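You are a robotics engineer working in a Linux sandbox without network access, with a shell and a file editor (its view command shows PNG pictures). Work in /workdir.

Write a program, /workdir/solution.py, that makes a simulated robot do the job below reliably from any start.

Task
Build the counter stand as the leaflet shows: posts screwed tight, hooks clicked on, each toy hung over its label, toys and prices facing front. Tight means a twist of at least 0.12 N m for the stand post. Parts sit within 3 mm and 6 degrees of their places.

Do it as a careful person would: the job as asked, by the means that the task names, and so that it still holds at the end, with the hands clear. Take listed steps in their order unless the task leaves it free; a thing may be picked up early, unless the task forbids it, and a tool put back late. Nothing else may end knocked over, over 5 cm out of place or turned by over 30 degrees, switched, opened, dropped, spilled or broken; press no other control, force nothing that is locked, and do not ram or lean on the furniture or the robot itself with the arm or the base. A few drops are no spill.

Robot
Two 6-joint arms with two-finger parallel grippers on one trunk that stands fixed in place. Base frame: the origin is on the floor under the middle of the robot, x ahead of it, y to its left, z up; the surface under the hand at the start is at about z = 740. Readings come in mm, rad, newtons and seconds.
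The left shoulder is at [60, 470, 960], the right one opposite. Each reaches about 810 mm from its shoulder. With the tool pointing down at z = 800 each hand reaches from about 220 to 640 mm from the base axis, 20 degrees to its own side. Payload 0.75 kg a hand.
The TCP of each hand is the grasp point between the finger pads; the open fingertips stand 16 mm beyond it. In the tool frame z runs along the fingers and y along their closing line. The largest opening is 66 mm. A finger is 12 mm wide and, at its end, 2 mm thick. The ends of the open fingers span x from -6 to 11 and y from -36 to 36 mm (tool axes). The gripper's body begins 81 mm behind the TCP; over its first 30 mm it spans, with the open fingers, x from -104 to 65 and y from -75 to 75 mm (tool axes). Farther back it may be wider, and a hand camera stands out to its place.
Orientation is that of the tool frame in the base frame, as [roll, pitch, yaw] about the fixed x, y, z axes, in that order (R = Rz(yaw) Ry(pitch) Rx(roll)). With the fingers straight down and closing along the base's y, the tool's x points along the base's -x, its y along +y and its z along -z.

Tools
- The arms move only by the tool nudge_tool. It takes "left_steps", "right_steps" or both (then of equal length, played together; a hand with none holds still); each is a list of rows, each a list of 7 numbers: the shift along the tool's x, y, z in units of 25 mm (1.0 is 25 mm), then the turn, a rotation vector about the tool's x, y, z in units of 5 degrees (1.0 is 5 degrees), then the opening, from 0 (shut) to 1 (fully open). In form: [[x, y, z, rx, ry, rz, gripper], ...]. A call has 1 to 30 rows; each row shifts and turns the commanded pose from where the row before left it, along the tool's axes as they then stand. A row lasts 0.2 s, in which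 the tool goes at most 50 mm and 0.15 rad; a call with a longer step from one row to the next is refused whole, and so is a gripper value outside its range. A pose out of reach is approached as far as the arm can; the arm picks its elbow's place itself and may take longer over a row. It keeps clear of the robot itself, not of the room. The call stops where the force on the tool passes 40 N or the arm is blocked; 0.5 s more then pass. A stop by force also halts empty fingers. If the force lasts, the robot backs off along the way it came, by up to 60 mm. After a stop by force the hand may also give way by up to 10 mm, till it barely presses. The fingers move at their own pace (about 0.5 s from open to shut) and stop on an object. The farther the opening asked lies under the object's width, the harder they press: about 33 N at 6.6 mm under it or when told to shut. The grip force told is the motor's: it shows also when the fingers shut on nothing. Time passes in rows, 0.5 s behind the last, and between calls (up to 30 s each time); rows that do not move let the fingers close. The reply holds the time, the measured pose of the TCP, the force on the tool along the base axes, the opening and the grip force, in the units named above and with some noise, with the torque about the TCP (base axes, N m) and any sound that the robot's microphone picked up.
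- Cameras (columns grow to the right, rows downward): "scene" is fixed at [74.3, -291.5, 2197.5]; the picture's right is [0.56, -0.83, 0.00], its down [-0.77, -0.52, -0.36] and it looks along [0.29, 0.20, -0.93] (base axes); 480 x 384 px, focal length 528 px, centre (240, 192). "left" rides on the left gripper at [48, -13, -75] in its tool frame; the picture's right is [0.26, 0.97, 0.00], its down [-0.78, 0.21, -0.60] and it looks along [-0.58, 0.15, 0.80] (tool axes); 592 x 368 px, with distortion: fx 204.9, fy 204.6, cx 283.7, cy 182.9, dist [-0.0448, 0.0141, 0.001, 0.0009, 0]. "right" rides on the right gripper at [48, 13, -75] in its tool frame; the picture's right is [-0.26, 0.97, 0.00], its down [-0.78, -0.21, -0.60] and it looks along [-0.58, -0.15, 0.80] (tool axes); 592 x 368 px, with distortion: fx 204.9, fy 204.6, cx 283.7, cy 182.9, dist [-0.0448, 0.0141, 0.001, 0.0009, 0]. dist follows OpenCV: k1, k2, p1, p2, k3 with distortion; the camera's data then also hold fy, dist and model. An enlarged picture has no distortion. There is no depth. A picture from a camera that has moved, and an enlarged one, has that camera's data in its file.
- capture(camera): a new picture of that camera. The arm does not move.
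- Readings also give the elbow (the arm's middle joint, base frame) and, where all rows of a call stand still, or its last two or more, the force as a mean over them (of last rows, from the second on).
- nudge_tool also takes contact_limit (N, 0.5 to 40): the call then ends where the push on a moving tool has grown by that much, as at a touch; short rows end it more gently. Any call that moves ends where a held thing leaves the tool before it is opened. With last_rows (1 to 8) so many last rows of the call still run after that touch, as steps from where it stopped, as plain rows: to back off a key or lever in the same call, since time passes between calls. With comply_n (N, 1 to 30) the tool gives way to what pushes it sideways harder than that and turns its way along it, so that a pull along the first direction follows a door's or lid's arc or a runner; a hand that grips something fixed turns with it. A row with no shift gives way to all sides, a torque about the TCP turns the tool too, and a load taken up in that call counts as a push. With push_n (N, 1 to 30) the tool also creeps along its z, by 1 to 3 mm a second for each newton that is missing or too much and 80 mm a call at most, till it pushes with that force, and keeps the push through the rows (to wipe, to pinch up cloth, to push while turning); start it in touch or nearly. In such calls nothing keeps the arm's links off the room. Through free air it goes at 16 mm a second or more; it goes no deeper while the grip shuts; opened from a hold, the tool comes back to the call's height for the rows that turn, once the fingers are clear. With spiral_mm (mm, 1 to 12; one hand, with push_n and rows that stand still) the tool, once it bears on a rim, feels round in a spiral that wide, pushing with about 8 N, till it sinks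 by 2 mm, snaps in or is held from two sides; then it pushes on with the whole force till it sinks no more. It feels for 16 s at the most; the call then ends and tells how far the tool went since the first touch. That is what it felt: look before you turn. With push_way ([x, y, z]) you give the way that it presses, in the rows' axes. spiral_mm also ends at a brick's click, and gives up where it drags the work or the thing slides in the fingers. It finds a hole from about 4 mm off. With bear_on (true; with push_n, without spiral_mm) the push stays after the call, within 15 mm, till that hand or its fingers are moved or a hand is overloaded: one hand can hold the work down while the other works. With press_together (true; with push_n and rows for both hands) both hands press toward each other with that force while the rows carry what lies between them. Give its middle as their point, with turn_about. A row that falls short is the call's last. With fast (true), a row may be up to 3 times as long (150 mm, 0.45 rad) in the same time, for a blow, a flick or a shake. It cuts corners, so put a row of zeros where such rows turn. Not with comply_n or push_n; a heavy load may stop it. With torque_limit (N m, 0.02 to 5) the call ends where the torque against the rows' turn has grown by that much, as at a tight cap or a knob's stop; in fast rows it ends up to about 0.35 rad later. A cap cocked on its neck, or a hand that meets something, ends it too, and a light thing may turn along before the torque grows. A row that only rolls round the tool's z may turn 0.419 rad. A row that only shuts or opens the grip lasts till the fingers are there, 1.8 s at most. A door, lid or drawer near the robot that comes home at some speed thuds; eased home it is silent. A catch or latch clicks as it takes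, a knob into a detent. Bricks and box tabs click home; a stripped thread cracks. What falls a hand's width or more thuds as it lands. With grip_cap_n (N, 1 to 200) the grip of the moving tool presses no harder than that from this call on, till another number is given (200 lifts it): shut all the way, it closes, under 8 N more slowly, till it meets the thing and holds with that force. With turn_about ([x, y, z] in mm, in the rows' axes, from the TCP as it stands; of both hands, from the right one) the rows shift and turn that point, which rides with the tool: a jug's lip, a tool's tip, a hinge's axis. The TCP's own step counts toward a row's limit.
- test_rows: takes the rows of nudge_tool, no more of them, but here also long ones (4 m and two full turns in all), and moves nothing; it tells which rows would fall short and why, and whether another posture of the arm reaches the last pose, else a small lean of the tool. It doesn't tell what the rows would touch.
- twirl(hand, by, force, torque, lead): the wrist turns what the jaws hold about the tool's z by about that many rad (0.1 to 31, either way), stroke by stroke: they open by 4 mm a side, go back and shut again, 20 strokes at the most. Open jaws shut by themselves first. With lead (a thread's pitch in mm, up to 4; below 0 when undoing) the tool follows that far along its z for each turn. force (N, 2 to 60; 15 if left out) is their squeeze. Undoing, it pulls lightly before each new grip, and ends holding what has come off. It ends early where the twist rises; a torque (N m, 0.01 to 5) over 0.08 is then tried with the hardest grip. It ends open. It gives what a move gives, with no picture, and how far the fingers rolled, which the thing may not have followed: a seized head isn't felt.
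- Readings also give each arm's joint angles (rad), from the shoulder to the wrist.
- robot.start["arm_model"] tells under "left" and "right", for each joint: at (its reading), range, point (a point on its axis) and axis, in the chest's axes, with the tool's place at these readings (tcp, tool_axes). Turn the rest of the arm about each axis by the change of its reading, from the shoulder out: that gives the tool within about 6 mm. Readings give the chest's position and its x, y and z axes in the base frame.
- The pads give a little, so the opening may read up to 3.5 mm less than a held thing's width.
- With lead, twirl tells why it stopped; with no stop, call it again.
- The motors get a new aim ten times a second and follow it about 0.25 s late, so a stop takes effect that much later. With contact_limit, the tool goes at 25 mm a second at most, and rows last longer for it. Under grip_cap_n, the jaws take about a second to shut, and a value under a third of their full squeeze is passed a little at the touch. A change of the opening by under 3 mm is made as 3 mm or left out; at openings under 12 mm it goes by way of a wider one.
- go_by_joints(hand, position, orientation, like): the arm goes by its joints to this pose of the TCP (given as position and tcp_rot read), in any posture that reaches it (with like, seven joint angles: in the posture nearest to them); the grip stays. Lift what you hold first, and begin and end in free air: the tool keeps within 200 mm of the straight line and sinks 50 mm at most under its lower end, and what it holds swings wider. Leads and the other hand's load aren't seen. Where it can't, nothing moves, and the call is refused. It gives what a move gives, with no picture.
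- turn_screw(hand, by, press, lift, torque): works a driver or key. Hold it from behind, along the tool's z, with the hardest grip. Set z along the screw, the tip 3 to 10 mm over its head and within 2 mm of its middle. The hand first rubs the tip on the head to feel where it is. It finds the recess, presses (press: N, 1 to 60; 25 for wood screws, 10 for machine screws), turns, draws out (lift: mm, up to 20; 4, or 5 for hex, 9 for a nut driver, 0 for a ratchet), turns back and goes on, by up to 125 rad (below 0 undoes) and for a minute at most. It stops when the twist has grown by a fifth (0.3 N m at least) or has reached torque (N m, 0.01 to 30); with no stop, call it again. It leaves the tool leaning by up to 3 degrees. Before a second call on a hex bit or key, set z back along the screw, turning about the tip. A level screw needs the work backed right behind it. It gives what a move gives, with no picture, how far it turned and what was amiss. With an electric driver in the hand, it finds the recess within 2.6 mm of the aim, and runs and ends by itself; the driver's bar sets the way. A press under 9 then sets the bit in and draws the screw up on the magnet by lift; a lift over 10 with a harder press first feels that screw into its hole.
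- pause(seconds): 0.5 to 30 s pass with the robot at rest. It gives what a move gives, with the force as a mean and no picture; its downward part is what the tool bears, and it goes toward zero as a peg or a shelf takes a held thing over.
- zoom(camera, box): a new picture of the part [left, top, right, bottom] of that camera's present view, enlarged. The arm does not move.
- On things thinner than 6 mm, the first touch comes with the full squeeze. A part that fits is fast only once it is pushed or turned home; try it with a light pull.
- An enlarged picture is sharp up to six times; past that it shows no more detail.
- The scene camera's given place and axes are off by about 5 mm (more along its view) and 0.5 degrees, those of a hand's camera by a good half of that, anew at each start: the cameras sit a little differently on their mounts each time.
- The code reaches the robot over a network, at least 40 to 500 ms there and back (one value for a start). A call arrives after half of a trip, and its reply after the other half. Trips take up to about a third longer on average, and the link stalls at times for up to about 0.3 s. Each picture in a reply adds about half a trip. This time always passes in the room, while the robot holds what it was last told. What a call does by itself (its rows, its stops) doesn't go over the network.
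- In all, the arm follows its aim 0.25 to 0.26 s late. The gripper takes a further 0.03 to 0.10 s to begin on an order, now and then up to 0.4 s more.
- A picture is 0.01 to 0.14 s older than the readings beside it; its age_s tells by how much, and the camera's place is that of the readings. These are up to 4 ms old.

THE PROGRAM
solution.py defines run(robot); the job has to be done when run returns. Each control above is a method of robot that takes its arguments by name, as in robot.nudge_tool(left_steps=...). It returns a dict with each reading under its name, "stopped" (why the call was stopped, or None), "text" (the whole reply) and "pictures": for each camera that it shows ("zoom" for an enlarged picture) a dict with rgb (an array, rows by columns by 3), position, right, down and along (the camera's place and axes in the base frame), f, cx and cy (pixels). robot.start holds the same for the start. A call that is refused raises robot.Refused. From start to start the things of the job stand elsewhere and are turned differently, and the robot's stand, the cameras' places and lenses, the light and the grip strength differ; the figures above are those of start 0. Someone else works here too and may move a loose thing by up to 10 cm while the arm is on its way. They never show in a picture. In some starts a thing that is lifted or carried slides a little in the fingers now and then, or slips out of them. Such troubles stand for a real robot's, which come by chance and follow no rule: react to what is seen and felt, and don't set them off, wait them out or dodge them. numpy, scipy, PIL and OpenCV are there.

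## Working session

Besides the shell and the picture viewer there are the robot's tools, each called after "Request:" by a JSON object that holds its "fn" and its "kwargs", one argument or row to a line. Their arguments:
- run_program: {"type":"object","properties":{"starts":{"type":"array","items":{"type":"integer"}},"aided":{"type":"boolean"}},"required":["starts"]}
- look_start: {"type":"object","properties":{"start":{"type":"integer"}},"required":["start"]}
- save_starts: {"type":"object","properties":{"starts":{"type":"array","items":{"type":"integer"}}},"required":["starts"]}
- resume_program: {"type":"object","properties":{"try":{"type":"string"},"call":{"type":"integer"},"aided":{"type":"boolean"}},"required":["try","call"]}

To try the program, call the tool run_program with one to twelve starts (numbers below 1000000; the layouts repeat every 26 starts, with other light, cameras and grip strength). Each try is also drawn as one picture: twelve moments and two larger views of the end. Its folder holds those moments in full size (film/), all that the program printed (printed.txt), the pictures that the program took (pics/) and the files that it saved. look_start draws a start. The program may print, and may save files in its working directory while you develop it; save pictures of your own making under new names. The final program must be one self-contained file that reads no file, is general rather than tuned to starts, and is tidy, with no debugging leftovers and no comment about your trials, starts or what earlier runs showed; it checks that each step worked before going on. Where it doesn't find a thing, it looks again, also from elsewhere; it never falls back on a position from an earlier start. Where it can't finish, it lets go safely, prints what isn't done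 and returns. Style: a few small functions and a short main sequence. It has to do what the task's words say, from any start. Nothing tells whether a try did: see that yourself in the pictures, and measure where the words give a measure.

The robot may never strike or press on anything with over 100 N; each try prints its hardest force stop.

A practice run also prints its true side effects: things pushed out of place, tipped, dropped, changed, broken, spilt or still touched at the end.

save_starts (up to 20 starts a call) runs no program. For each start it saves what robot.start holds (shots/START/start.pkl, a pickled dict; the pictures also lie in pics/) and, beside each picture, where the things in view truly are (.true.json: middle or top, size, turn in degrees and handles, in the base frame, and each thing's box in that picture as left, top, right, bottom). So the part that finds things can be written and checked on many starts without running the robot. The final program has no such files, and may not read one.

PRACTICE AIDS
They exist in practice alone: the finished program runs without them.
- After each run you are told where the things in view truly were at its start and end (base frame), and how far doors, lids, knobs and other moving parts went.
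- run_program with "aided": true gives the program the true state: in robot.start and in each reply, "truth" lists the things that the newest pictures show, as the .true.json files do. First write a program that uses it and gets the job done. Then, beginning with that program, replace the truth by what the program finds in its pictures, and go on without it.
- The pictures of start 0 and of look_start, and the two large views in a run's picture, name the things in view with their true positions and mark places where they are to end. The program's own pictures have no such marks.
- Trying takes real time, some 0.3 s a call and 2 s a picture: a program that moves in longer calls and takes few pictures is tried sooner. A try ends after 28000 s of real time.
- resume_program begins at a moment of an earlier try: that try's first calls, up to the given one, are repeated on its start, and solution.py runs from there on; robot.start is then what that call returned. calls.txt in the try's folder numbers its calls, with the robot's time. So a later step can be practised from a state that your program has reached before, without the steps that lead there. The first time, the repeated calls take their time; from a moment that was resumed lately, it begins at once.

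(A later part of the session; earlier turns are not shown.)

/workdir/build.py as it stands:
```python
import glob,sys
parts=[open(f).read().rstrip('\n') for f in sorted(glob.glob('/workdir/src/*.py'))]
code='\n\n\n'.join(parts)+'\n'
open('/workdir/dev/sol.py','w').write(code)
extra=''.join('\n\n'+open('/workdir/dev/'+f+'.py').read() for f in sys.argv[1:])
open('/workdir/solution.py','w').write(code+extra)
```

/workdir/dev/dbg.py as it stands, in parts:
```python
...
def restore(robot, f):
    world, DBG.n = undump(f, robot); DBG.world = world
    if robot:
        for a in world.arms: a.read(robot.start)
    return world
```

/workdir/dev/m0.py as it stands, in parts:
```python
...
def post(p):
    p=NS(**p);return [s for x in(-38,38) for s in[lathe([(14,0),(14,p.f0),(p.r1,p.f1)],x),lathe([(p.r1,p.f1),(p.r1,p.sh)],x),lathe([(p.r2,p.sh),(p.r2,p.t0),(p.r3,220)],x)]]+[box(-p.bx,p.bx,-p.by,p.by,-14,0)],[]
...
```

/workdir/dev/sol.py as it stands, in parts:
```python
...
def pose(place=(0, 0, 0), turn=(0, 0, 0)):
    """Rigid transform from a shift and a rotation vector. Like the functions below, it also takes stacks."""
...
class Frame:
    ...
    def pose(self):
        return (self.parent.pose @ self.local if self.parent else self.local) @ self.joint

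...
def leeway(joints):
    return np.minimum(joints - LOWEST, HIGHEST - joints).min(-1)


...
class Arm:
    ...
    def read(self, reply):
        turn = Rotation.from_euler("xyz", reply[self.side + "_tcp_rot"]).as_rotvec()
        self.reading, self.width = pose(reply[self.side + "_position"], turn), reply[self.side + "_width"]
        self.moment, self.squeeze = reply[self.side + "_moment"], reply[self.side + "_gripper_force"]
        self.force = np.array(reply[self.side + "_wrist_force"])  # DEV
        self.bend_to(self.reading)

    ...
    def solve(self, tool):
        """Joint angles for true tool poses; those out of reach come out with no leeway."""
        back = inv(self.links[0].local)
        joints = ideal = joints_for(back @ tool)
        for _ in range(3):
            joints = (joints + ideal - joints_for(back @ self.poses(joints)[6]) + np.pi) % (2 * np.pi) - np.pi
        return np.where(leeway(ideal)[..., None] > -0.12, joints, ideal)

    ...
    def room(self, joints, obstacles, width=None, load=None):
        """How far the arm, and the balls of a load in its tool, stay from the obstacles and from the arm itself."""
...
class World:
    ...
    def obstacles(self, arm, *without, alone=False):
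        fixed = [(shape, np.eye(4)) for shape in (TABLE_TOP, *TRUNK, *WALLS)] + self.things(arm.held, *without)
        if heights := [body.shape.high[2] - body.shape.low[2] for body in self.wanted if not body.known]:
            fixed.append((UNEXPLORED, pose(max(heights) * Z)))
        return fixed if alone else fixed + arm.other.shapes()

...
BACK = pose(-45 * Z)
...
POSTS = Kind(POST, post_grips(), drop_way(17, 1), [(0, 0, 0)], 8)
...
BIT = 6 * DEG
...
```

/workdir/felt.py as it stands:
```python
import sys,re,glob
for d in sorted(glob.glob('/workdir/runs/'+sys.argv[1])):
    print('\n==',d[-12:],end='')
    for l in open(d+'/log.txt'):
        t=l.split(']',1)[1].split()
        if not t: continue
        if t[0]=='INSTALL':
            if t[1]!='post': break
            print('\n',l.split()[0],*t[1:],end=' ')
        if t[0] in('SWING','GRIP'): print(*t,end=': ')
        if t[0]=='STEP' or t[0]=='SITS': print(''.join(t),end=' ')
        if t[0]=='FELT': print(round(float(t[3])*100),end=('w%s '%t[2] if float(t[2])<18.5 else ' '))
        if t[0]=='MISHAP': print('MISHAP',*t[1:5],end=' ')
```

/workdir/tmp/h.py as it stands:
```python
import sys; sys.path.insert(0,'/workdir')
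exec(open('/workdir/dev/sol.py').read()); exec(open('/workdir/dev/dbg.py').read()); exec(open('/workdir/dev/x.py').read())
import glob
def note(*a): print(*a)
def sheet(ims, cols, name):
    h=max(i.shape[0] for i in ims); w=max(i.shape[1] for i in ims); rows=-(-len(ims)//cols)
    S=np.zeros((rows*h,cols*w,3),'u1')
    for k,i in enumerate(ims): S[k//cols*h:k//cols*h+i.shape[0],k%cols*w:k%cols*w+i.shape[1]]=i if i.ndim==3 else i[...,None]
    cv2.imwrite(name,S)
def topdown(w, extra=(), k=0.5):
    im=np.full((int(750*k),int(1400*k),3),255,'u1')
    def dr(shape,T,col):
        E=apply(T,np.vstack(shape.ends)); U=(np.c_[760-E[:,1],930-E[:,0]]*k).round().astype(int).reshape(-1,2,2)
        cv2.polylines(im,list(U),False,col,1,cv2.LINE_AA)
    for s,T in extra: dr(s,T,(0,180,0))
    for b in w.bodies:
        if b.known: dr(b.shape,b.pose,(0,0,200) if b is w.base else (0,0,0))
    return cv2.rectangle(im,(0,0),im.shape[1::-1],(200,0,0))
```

View /workdir/tmp/m.png

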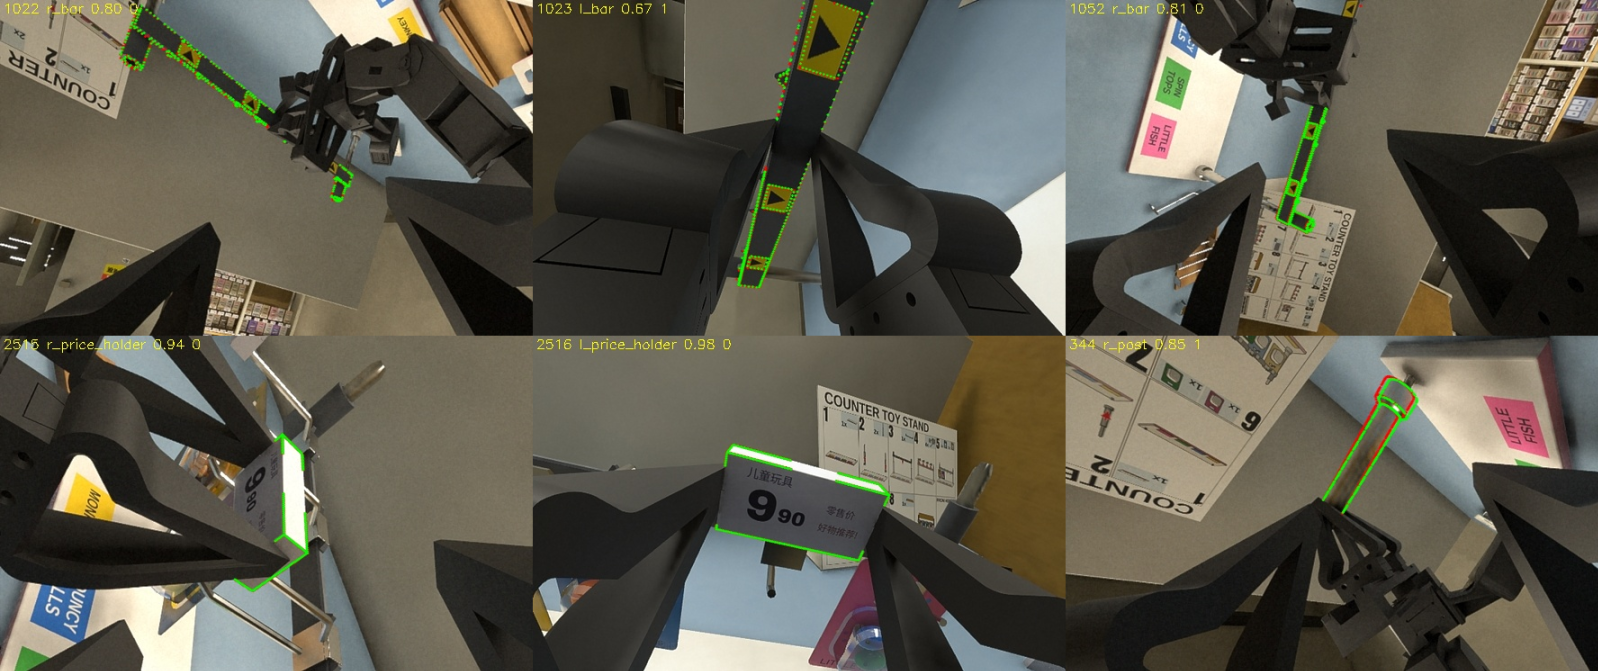

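```bash
cd /workdir && python felt.py '033*' | cut -c1-900; ./lg 033_start17 'move|FELT|fit' 150 238 275
```

```text
== s/033_start0
 [200 post 0 0 GRIP post 20 18.9 32.9: STEP([[-0.9,0.3,4.0]],[0.6,0.1,-0.1])[-3.71.24.1] SITSpost([[-0.8,0.7,3.7]],[0.6,-0.0,0.1]) SWING 20 25: -1 5 8 8 2 -2 8 -8 0 -1 2 0 5 7 6 5 11 -1 0 2 4 -4 6 -1 10 1 3 6 4 -4 3 18 19 
 [314 post 1 0 GRIP post 20 18.5 33.6: STEP([[0.7,-0.8,13.8]],[-0.6,0.4,-0.0])[0.2-1.2-0.9] MISHAP the post jams [18.5, 
 [352 post 1 1 STEP([[-0.1,0.3,3.7]],[0.4,0.1,-0.4])[-3.54.2-0.8] SITSpost([[0.4,0.4,3.8]],[0.4,0.0,-0.7]) SWING 20 5: 0w18.2 -3w17.5 -4w17.5 4w16.8 -5w17.1 -9w17.5 -3w17.1 1w18.2 -2w17.5 -1w17.5 4w17.1 8w17.5 4w17.1 0w17.1 -7w17.1 -5w17.5 1w17.5 -1w16.8 0w17.5 -3w17.5 5w17.5 4w17.5 0w17.1 -4w17.5 0w17.5 0w17.1 5w17.1 3w17.1 6w17.5 6w16.8 -3w17.1 6w17.5 4w16.8 -2w17.5 4w17.5 -1w16.8 -1w17.1 -4w17.5 -4w17.1 2w17.5 2w17.1 -3w17.5 -2w17.1 -3w17.1 4w17.5 18w16.8 3w16.4 MISHAP the post does not 
 [629 post 1 2 SITSpost([[1.3,-1.2,1.7]],[0.2,-0.2,-0.6]) SWING 20 6: 13w16.1 MISHAP the post does not 
 [648 post 1 3 SITSpost([[0.4,0.6,0.2]],[1.0,0.2,-0.4]) SWING 20 6: -18w16.4 MISHAP the post does not 
 [669 post 1 4 SITSpost([[-0.2,2.5,-2.0]],[0.1,-0.5,-1.3]) SWING 20 7: 0w16.4 MISHAP the post does not 
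 [685 post 1 5 SITSpost([[-0.2,1.7,-1.3]],[0.3,-0.1,-2.1]) SWING 20 8: 13w16.4 MISHAP the post does not 
 [702 post 1 6 SITSpost([[-0.4,2.4,-2.3]],[-0.4,-0.7,-2.3]) SWING 20 9: 0w17.5 -5 2 3 2w17.5 4 -1 10w16.8 6w17.1 -10 20 14 13 8 4w17.5 -6 2w17.1 3 2 10w16.8 13 5 7w17.8 -6 1 -3w16.8 2w17.1 11 1w17.1 8 1w17.5 15 4w17.1 16 6 2 -2 3 3w17.5 12 5 9w16.8 4 5 6 10 8 0 10 5 10 
== s/033_start1
 [172 post 0 0 GRIP post 20 19.0 28.8: STEP([[-1.1,2.7,13.5]],[-1.8,1.0,-0.4])[0.7-0.27.5] MISHAP the post jams [19.0, 
 [203 post 0 1 STEP([[3.0,1.1,13.2]],[-1.5,-0.7,0.1])[-1.22.35.1] MISHAP the post jams [19.0, 
 [226 post 0 2 STEP([[-0.3,1.0,4.0]],[0.3,-0.0,0.2])[-3.61.71.4] SITSpost([[-1.0,0.5,3.7]],[0.1,0.1,0.5]) SWING 20 31: 3 -4 -5 -1 8 2 10 -2 10 0 3 -1 9 5 1 5 2 -5 11 7 5 -6 -4 1 1 -1 4 -4 -3 19 6 18 2 9 
 [339 post 1 0 GRIP post 20 19.0 29.2: GRIP post 20 18.3 28.8: STEP([[0.2,1.9,4.7]],[0.8,-0.5,0.4])[-6.5-4.81.3] SITSpost([[0.8,0.1,3.6]],[0.2,-0.2,1.8]) SWING 20 18: -4 -2 -3 3 7 -2 7 1 2 -5w18.3 8w18.2 0w18.3 -8 3 3 -4 1 9 -1w18.3 -2 7 -3 -4 -9 -2 1 -2 -5 -5 6 7 12 7w15.8 MISHAP the post does not 
 [506 post 1 1 SITSpost([[0.1,0.9,-0.7]],[1.0,0.4,2.3]) SWING 20 17: -2w17.4 4w16.0 MISHAP the post does not 
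 [527 post 1 2 SITSpost([[0.7,-0.2,0.7]],[1.4,0.6,2.4]) SWING 20 17: -1w16.0 MISHAP the post does not 
 [545 post 1 3 SITSpost([[0.6,0.0,0.7]],[1.9,0.7,2.6]) SWING 20 18: 6w16.1 MISHAP the post does not 
 [563 post 1 4 SITSpost([[0.2,0.4,0.2]],[1.4,0.8,1.6]) SWING 20 19: 19w16.1 MISHAP the post does not 
 [582 post 1 5 SITSpost([[0.4,0.1,0.5]],[1.7,0.7,1.0]) SWING 20 20: -4w17.6 6w18.3 7w16.9 -9w16.8 20w16.5 MISHAP the post does not 
 [621 post 1 6 SITSpost([[0.4,0.0,0.5]],[1.6,0.7,1.2]) SWING 20 20: 1w17.8 3w18.3 9w17.1 -9w16.1 MISHAP the post does not 
== /033_start17
 [206 post 0 0 GRIP post 20 19.0 25.1: STEP([[-0.5,0.4,2.7]],[0.3,0.3,0.2])[-0.71.62.9] SITSpost([[-0.3,0.5,3.3]],[0.0,0.4,-0.3]) SWING 20 26: -5 -8 0 0 5 5 -1 -7 -3 7 -4 -2 5 4 11 6 0 -3 2 4 6 -6 4 4 1 5 -7 8 -1 2 7 -10 5 2 8 14 16 -2 5 SWING 28 4: 10 12 14 22 
 [369 post 1 0 GRIP post 20 19.0 24.9: STEP([[0.6,0.4,3.4]],[-0.0,0.0,-0.5])[-2.2-0.12.] SITSpost([[1.0,0.4,3.0]],[-0.1,0.0,-0.5]) SWING 20 45: 3 4 5 3 -1 0 5 6 2 2 3 -5 -4 -4 -4 -1 5 -8 0 -3 -7 0 2 1 6 7 4 9 -3 9 7 7 1 25 19 17 SWING 28 4: 9 13 17 19 
== s/033_start5
 [190 post 0 0 GRIP post 20 19.0 25.9: STEP([[-1.0,0.3,3.6]],[0.3,0.2,-0.4])[-2.72.21.1] SITSpost([[-0.8,0.6,3.8]],[0.4,0.2,-0.4]) SWING 20 30: 5 -2 10 5 -2 10 3 0 9 5 2 -3 7 3 -1 6 6 0 1 10 7 -6 -3 8 9 7 0 -1 4 3 21 7 21 21 SWING 28 8: 42 13 -3 36 
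 [342 post 1 0 GRIP post 20 19.0 26.0: GRIP post 20 19.0 26.2: STEP([[0.8,0.5,4.3]],[0.2,-0.2,0.4])[0.0.92.5] SITSpost([[0.4,0.8,3.7]],[0.4,-0.2,0.7]) SWING 20 24: 0 -6 -1 6 1 -4 9 -4 8 -6 6 6 5 8 10 3 -5 2 0 3 4 4 9 4 8 3 3 3 -3 -6 9 -18 34 -8 28 20 SWING 28 2: MISHAP no hand has room 
 [504 post 1 1 SITSpost([[0.3,0.9,-0.5]],[0.9,0.2,0.4]) SWING 20 25: 25 -2 27 23 -3w16.7 -1 18 13 9w17.0 14 13 26 13 -12 2 17 12 -5 27 22 4 8w17.0 23 16 17 12 20 18 10w17.0 12 -5 -5 19w16.7 SWING 28 2: MISHAP no hand has room 
 [680 post 1 2 SITSpost([[-0.1,1.9,-1.9]],[-0.0,-0.3,0.8]) SWING 20 25: 1w16.7 11w17.0 3 9 16 12 25 17 -12 7 23 16 4w16.7 21w17.0 11 13 10w16.7 -7 15 26 25 2 24 31 16 3 21 27 4w16.7 1 22 22 23 SWING 28 1: MISHAP no hand has room 
 [840 post 1 3 SITSpost([[-0.2,1.6,-1.7]],[-0.0,-0.2,0.6]) SWING 20 27: 6w17.3 -7 -9 14 23 12w17.3 16 -13 0 9 -8w17.3 1w18.4 -3w16.0 MISHAP the post does not 
 [899 post 1 4 SITSpost([[0.0,1.4,-1.9]],[-0.5,-0.6,0.7]) SWING 20 28: 6w18.0 27 24 -2 18 17w18.0 -9 -2 2 20 -8w17.7 0w18.4 26w16.0 MISHAP the post does not 
 [965 post 1 5 SITSpost([[-0.3,1.7,-1.7]],[0.1,-0.2,1.4]) SWING 20 29: 11 25w16.0 MISHAP the post does not 
 [985 post 1 6 SITSpost([[-0.4,1.8,-1.8]],[-0.2,-0.4,1.9]) SWING 20 29: 29 3 3w17.0 -4w17.3 12w18.0 -2w16.7 16 -8 4 17 -7 9w16.0 MISHAP the post does not 
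239 move r 2 3.1s tcp [474.5 -48.2 909.7] miss [-0.3 -0.8 -1.4] dq [-1.1 -0.2 5.4 0.9 -0.7 3] F [-0.9 -0.9 -0.8] w 33.0
240 fit r_base ok 0.96 sur 1.0 inno [1.7 -0.3 -0.1 0 -0.2 0.1] at [521.3 145.2 752.5]
241 move r 4 2.3s tcp [468.2 -31.1 892.7] miss [1 0.1 2] dq [-0.4 3.1 -13.8 -3.8 8.8 6.2] F [-4.1 -3.5 -1] w 33.0
242 move r 2 1.7s tcp [468.2 -30.6 892.2] miss [1 0.6 1.5] dq [0.1 -0.1 -4.9 -0.6 -0.9 8.2] F [4 2.2 -0.2] w 33.0
243 move r 2 1.6s tcp [465 -32.5 887.2] miss [-2.1 -1.3 -3.5] dq [-0.5 -1.1 14.7 3.3 -1.9 2] F [-3.8 -3.4 -0.7] w 33.0
244 move r 2 1.6s tcp [466.7 -31.5 890.2] miss [-0.4 -0.3 -0.4] dq [-0.6 1.1 0.1 1.7 2.6 0.1] F [-3.5 -2.9 -1.2] w 33.0
245 fit r_base ok 0.95 sur 0.3 inno [0.1 -0.2 -0.3 0.1 -0.1 0] at [521.4 145.1 752.5]
246 move r 3 2.2s tcp [462.4 -19.4 879.5] miss [0.9 1.8 2.7] dq [2.2 -3.7 -2 -0.7 -6.9 0.9] F [3.5 2.9 -0.3] w 33.0
247 move r 2 1.8s tcp [461.5 -20.5 878] miss [0 0.7 1.1] dq [1.3 -2 0 -0.5 -2.1 6] F [0.1 0.6 -0.1] w 33.0
249 move r 6 3.1s tcp [461 -20.3 877.1] miss [-0.7 0.8 0.4] dq [2.3 -2 2.9 1.7 -4.6 1.1] F [3 1.2 0.4] w 19.0
249 FELT 1136 19.0 -0.05 -0.05
250 move r 6 3.2s tcp [461.5 -20.4 876.9] miss [-0.5 0.8 0.1] dq [2.4 -0.4 1.8 -1.6 -5.3 1.4] F [1.8 2.2 -0.5] w 19.0
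250 FELT 1106 19.0 -0.08 -0.06
251 move r 6 4.1s tcp [461.3 -21 876.5] miss [-0.8 0.4 -0.3] dq [2.4 0.4 0.7 -6.1 1.2 3.5] F [1.9 2.2 -0.3] w 19.0
251 FELT 1076 19.0 0.0 -0.04
252 move r 6 3.0s tcp [461.8 -21.6 876.7] miss [-0.4 0 -0.2] dq [1.6 4.7 -9 3.4 12.5 -4.3] F [0.5 2.8 0.9] w 19.0
252 FELT 1046 19.0 0.0 -0.03
253 move r 6 3.1s tcp [461.1 -22.2 877.1] miss [-1 -0.4 0.2] dq [1.9 1.3 -1.8 -2.2 7 -5.2] F [-4.4 -7.6 -0.9] w 19.0
253 FELT 1016 19.0 0.05 -0.02
255 fit s_base ok 0.97 sur 0.5 inno [-1.1 0.2 -0.1 0.1 0 -0.1] at [521.1 144.1 752.5]
257 move r 26 7.7s tcp [462 -23.3 878.4] miss [1.2 -1.1 1.5] dq [-2.4 -3.4 1.1 -1.1 0.2 -0.9] F [-5.8 -4 -0.2] w 33.0
258 move r 2 1.7s tcp [461.4 -22.1 877.8] miss [0.5 0.1 0.9] dq [-0.3 -1.9 0.7 0.2 -2.2 3.3] F [-0.8 0.3 0.2] w 33.0
260 move r 6 3.1s tcp [461.4 -21.7 877.5] miss [0.3 0.5 0.6] dq [0.1 -0.3 -0.7 2 -1.4 2.5] F [0 0.4 1.7] w 19.0
260 FELT 986 19.0 0.05 -0.0
261 move r 6 3.2s tcp [461.1 -21.2 877.4] miss [-0.2 1 0.5] dq [2.4 0.2 -1.7 -6.8 -1.4 7.7] F [1.4 1 0.5] w 19.0
261 FELT 956 19.0 -0.01 0.0
262 move r 6 4.1s tcp [460.8 -21.3 876.6] miss [-0.7 1 -0.3] dq [4 2 -1.6 -13 2.9 8.6] F [0.4 -0.7 1.8] w 19.0
262 FELT 926 19.0 -0.07 0.0
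263 move r 6 3.0s tcp [460.5 -21.6 877.1] miss [-1.1 1 0.2] dq [4.5 3.2 -4.9 -4.7 8.2 1.2] F [-1.2 -3.5 1] w 19.0
263 FELT 896 19.0 -0.03 -0.0
264 move r 6 3.1s tcp [460.2 -21.6 877] miss [-1.3 1.1 0.1] dq [3.6 9.9 -18.3 -1.7 14 -10.3] F [-3.2 -6.2 -0.2] w 19.0
264 FELT 866 19.0 0.07 0.01
266 fit s_base ok 0.97 sur 0.1 inno [0 -0.2 -0.1 0.1 0 0] at [521.2 144.1 752.5]
268 move r 26 7.8s tcp [459.5 -23.8 876.4] miss [-1.5 -1.6 -0.5] dq [-0.5 -9.8 20.3 0.8 -6.9 -6.8] F [-5.6 -4.1 -1.2] w 33.1
269 move r 2 1.7s tcp [461.2 -21.2 876.8] miss [0.2 1 -0.1] dq [1.5 2.3 -4.6 -1 -0.9 5.8] F [0.4 -0.1 -0.3] w 33.1
271 move r 6 3.0s tcp [461.4 -20.9 876.5] miss [0.2 1.3 -0.4] dq [-0.4 5.5 -6.8 6.3 4.7 -4.3] F [-2.6 -1.7 0.9] w 18.9
271 FELT 836 18.9 -0.04 -0.0
272 move r 6 3.3s tcp [461.8 -20.6 876] miss [0.4 1.6 -0.9] dq [0 6.7 -9.9 4.4 7.4 -3.9] F [0.3 -1.3 3.2] w 18.9
272 FELT 806 18.9 -0.02 -0.02
273 move r 6 4.2s tcp [461.9 -21 875.7] miss [0.2 1.4 -1.2] dq [2.3 8.1 -13.1 7.3 12.9 -2.5] F [-2.3 -1 -0.7] w 18.9
273 FELT 776 18.9 0.05 -0.01
274 move r 6 3.0s tcp [461.4 -21.4 876] miss [-0.2 1.2 -0.9] dq [2.6 10.7 -18.2 5.9 17.5 -5.5] F [-2.5 -1.7 0.7] w 18.9
274 FELT 746 18.9 0.04 0.01
275 move r 6 3.1s tcp [460.7 -22.1 876.2] miss [-0.9 0.7 -0.7] dq [3.2 2.6 -0.6 -4.5 1.2 -2.1] F [-2.8 -6.8 0.5] w 18.9
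275 FELT 716 18.9 0.11 0.04
```

```bash
cd /workdir && python build.py dbg x && cat > tmp/t.py <<'E'
exec(open('/workdir/tmp/h.py').read())
ims=[]
for f in ('033_start5/state_504','033_start0/state_629','033_start1/state_506'):
  w=restore(None,f'runs/{f}.pkl'); post=w.parts[1]; ims.append(topdown(w))
  G=POSTS.grips[0, POSTS.widths == 28]; print(G[:,2,2],G[:,2,0],post.pose[:3,3])
  for arm in w.arms:
    orbit = post.seat @ pose(turn=-np.arange(61)[:, None, None] * BIT * Z) @ G
    tools=post.host.pose@orbit; ob=w.obstacles(arm,post,alone=True)
    for g in range(len(G)):
        t=tools[:,g]; q=arm.solve(t); qb=arm.solve(t@BACK); r=arm.room(q,ob,41)
        print(arm.side[0],g,''.join('.' if leeway(a)<0 else 'b' if leeway(b)<0 else 'x' if x<3 else 's' if abs(a-b).max()>.9 else 'O' for a,b,x in zip(q,qb,r)))
sheet(ims,2,'tmp/m.png')
E
python tmp/t.py
```

```text
[-0.5  -0.5  -0.59 -0.59 -0.67] [ 0.87 -0.87  0.81 -0.81  0.74] [ 566.78 -125.58  755.41]
l 0 .............................................................
l 1 .............................................................
l 2 .............................................................
l 3 .............................................................
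l 4 .............................................................
r 0 ............................xxxxxxxxxxx.xxxxxxxxxxx..........
r 1 ............................xxxxxxxxOO..xxxxxxxxxxx..........
r 2 ............................xxxxxxxxxxx.xxxxxxxxxxx..........
r 3 ............................xxxxxOxOOOO.xxxxxxxxOOO..........
r 4 ...........................xxxxxxxxxx.....xxxxxxxxxx.........
[-0.5  -0.5  -0.59 -0.59 -0.67] [ 0.87 -0.87  0.81 -0.81  0.74] [634.08 -38.41 755.57]
l 0 .............................................................
l 1 .............................................................
l 2 .............................................................
l 3 .............................................................
l 4 .............................................................
r 0 ..................................xxx....xxx.................
r 1 ..................................xxx....xxx.................
r 2 ..................................xxx....xxx.................
r 3 ..................................xxx....OOO.................
r 4 ..................................OOOxbbxxOO.................
[-0.5  -0.5  -0.59 -0.59 -0.67] [ 0.87 -0.87  0.81 -0.81  0.74] [ 632.79 -128.61  755.38]
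l 0 .............................................................
l 1 .............................................................
l 2 .............................................................
l 3 .............................................................
l 4 .............................................................
r 0 ..................................xxxxxxxxxxxxxxxx...........
r 1 ..................................xxxxxxxbxxxxxxxxx..........
r 2 .................................xxxxxxx....xxxxxxx..........
r 3 .................................xxxxxxx....xxOOOOO..........
r 4 .................................xxxxxxx....xxxOOxx..........
```

View /workdir/tmp/m.png

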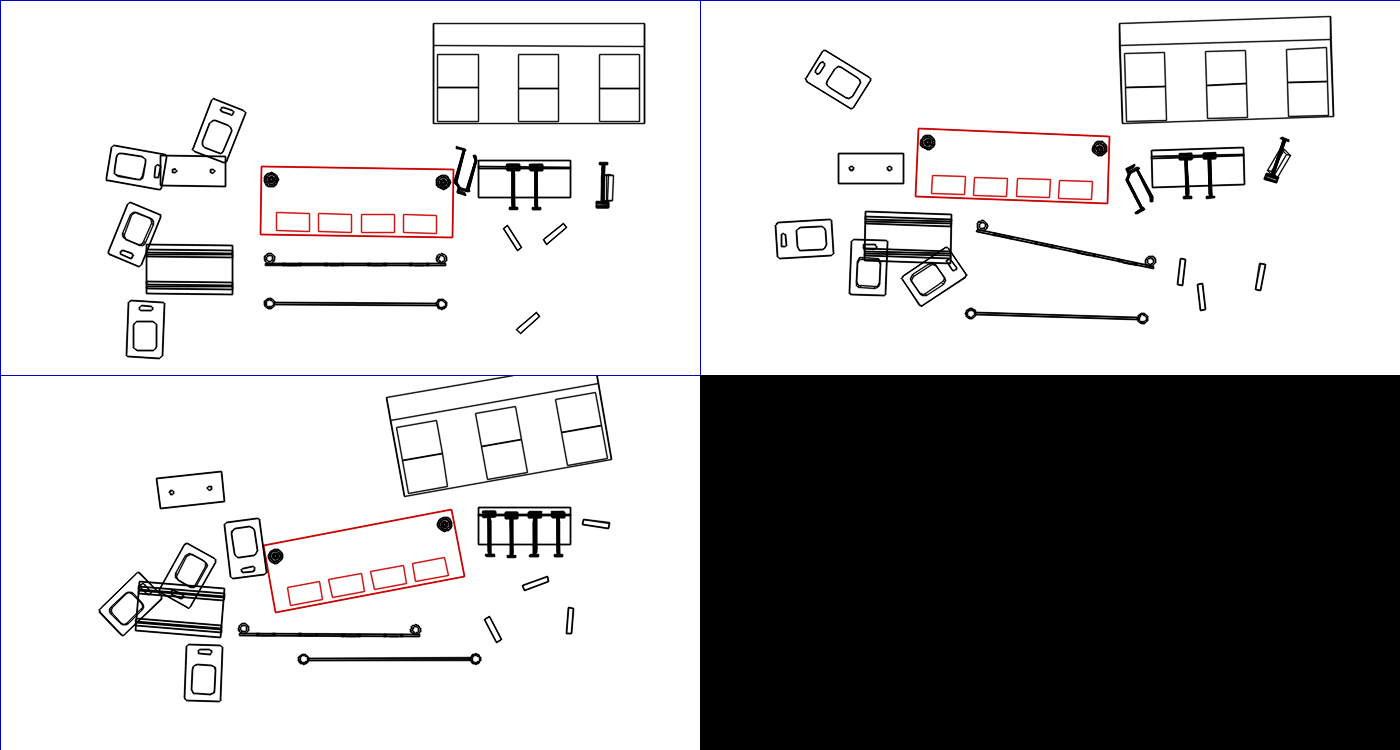

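```bash
cd /workdir
cat > dev/e2.py <<'E'
def build(world): pass
E
python build.py dbg x e2
```

```text
(no output)
```

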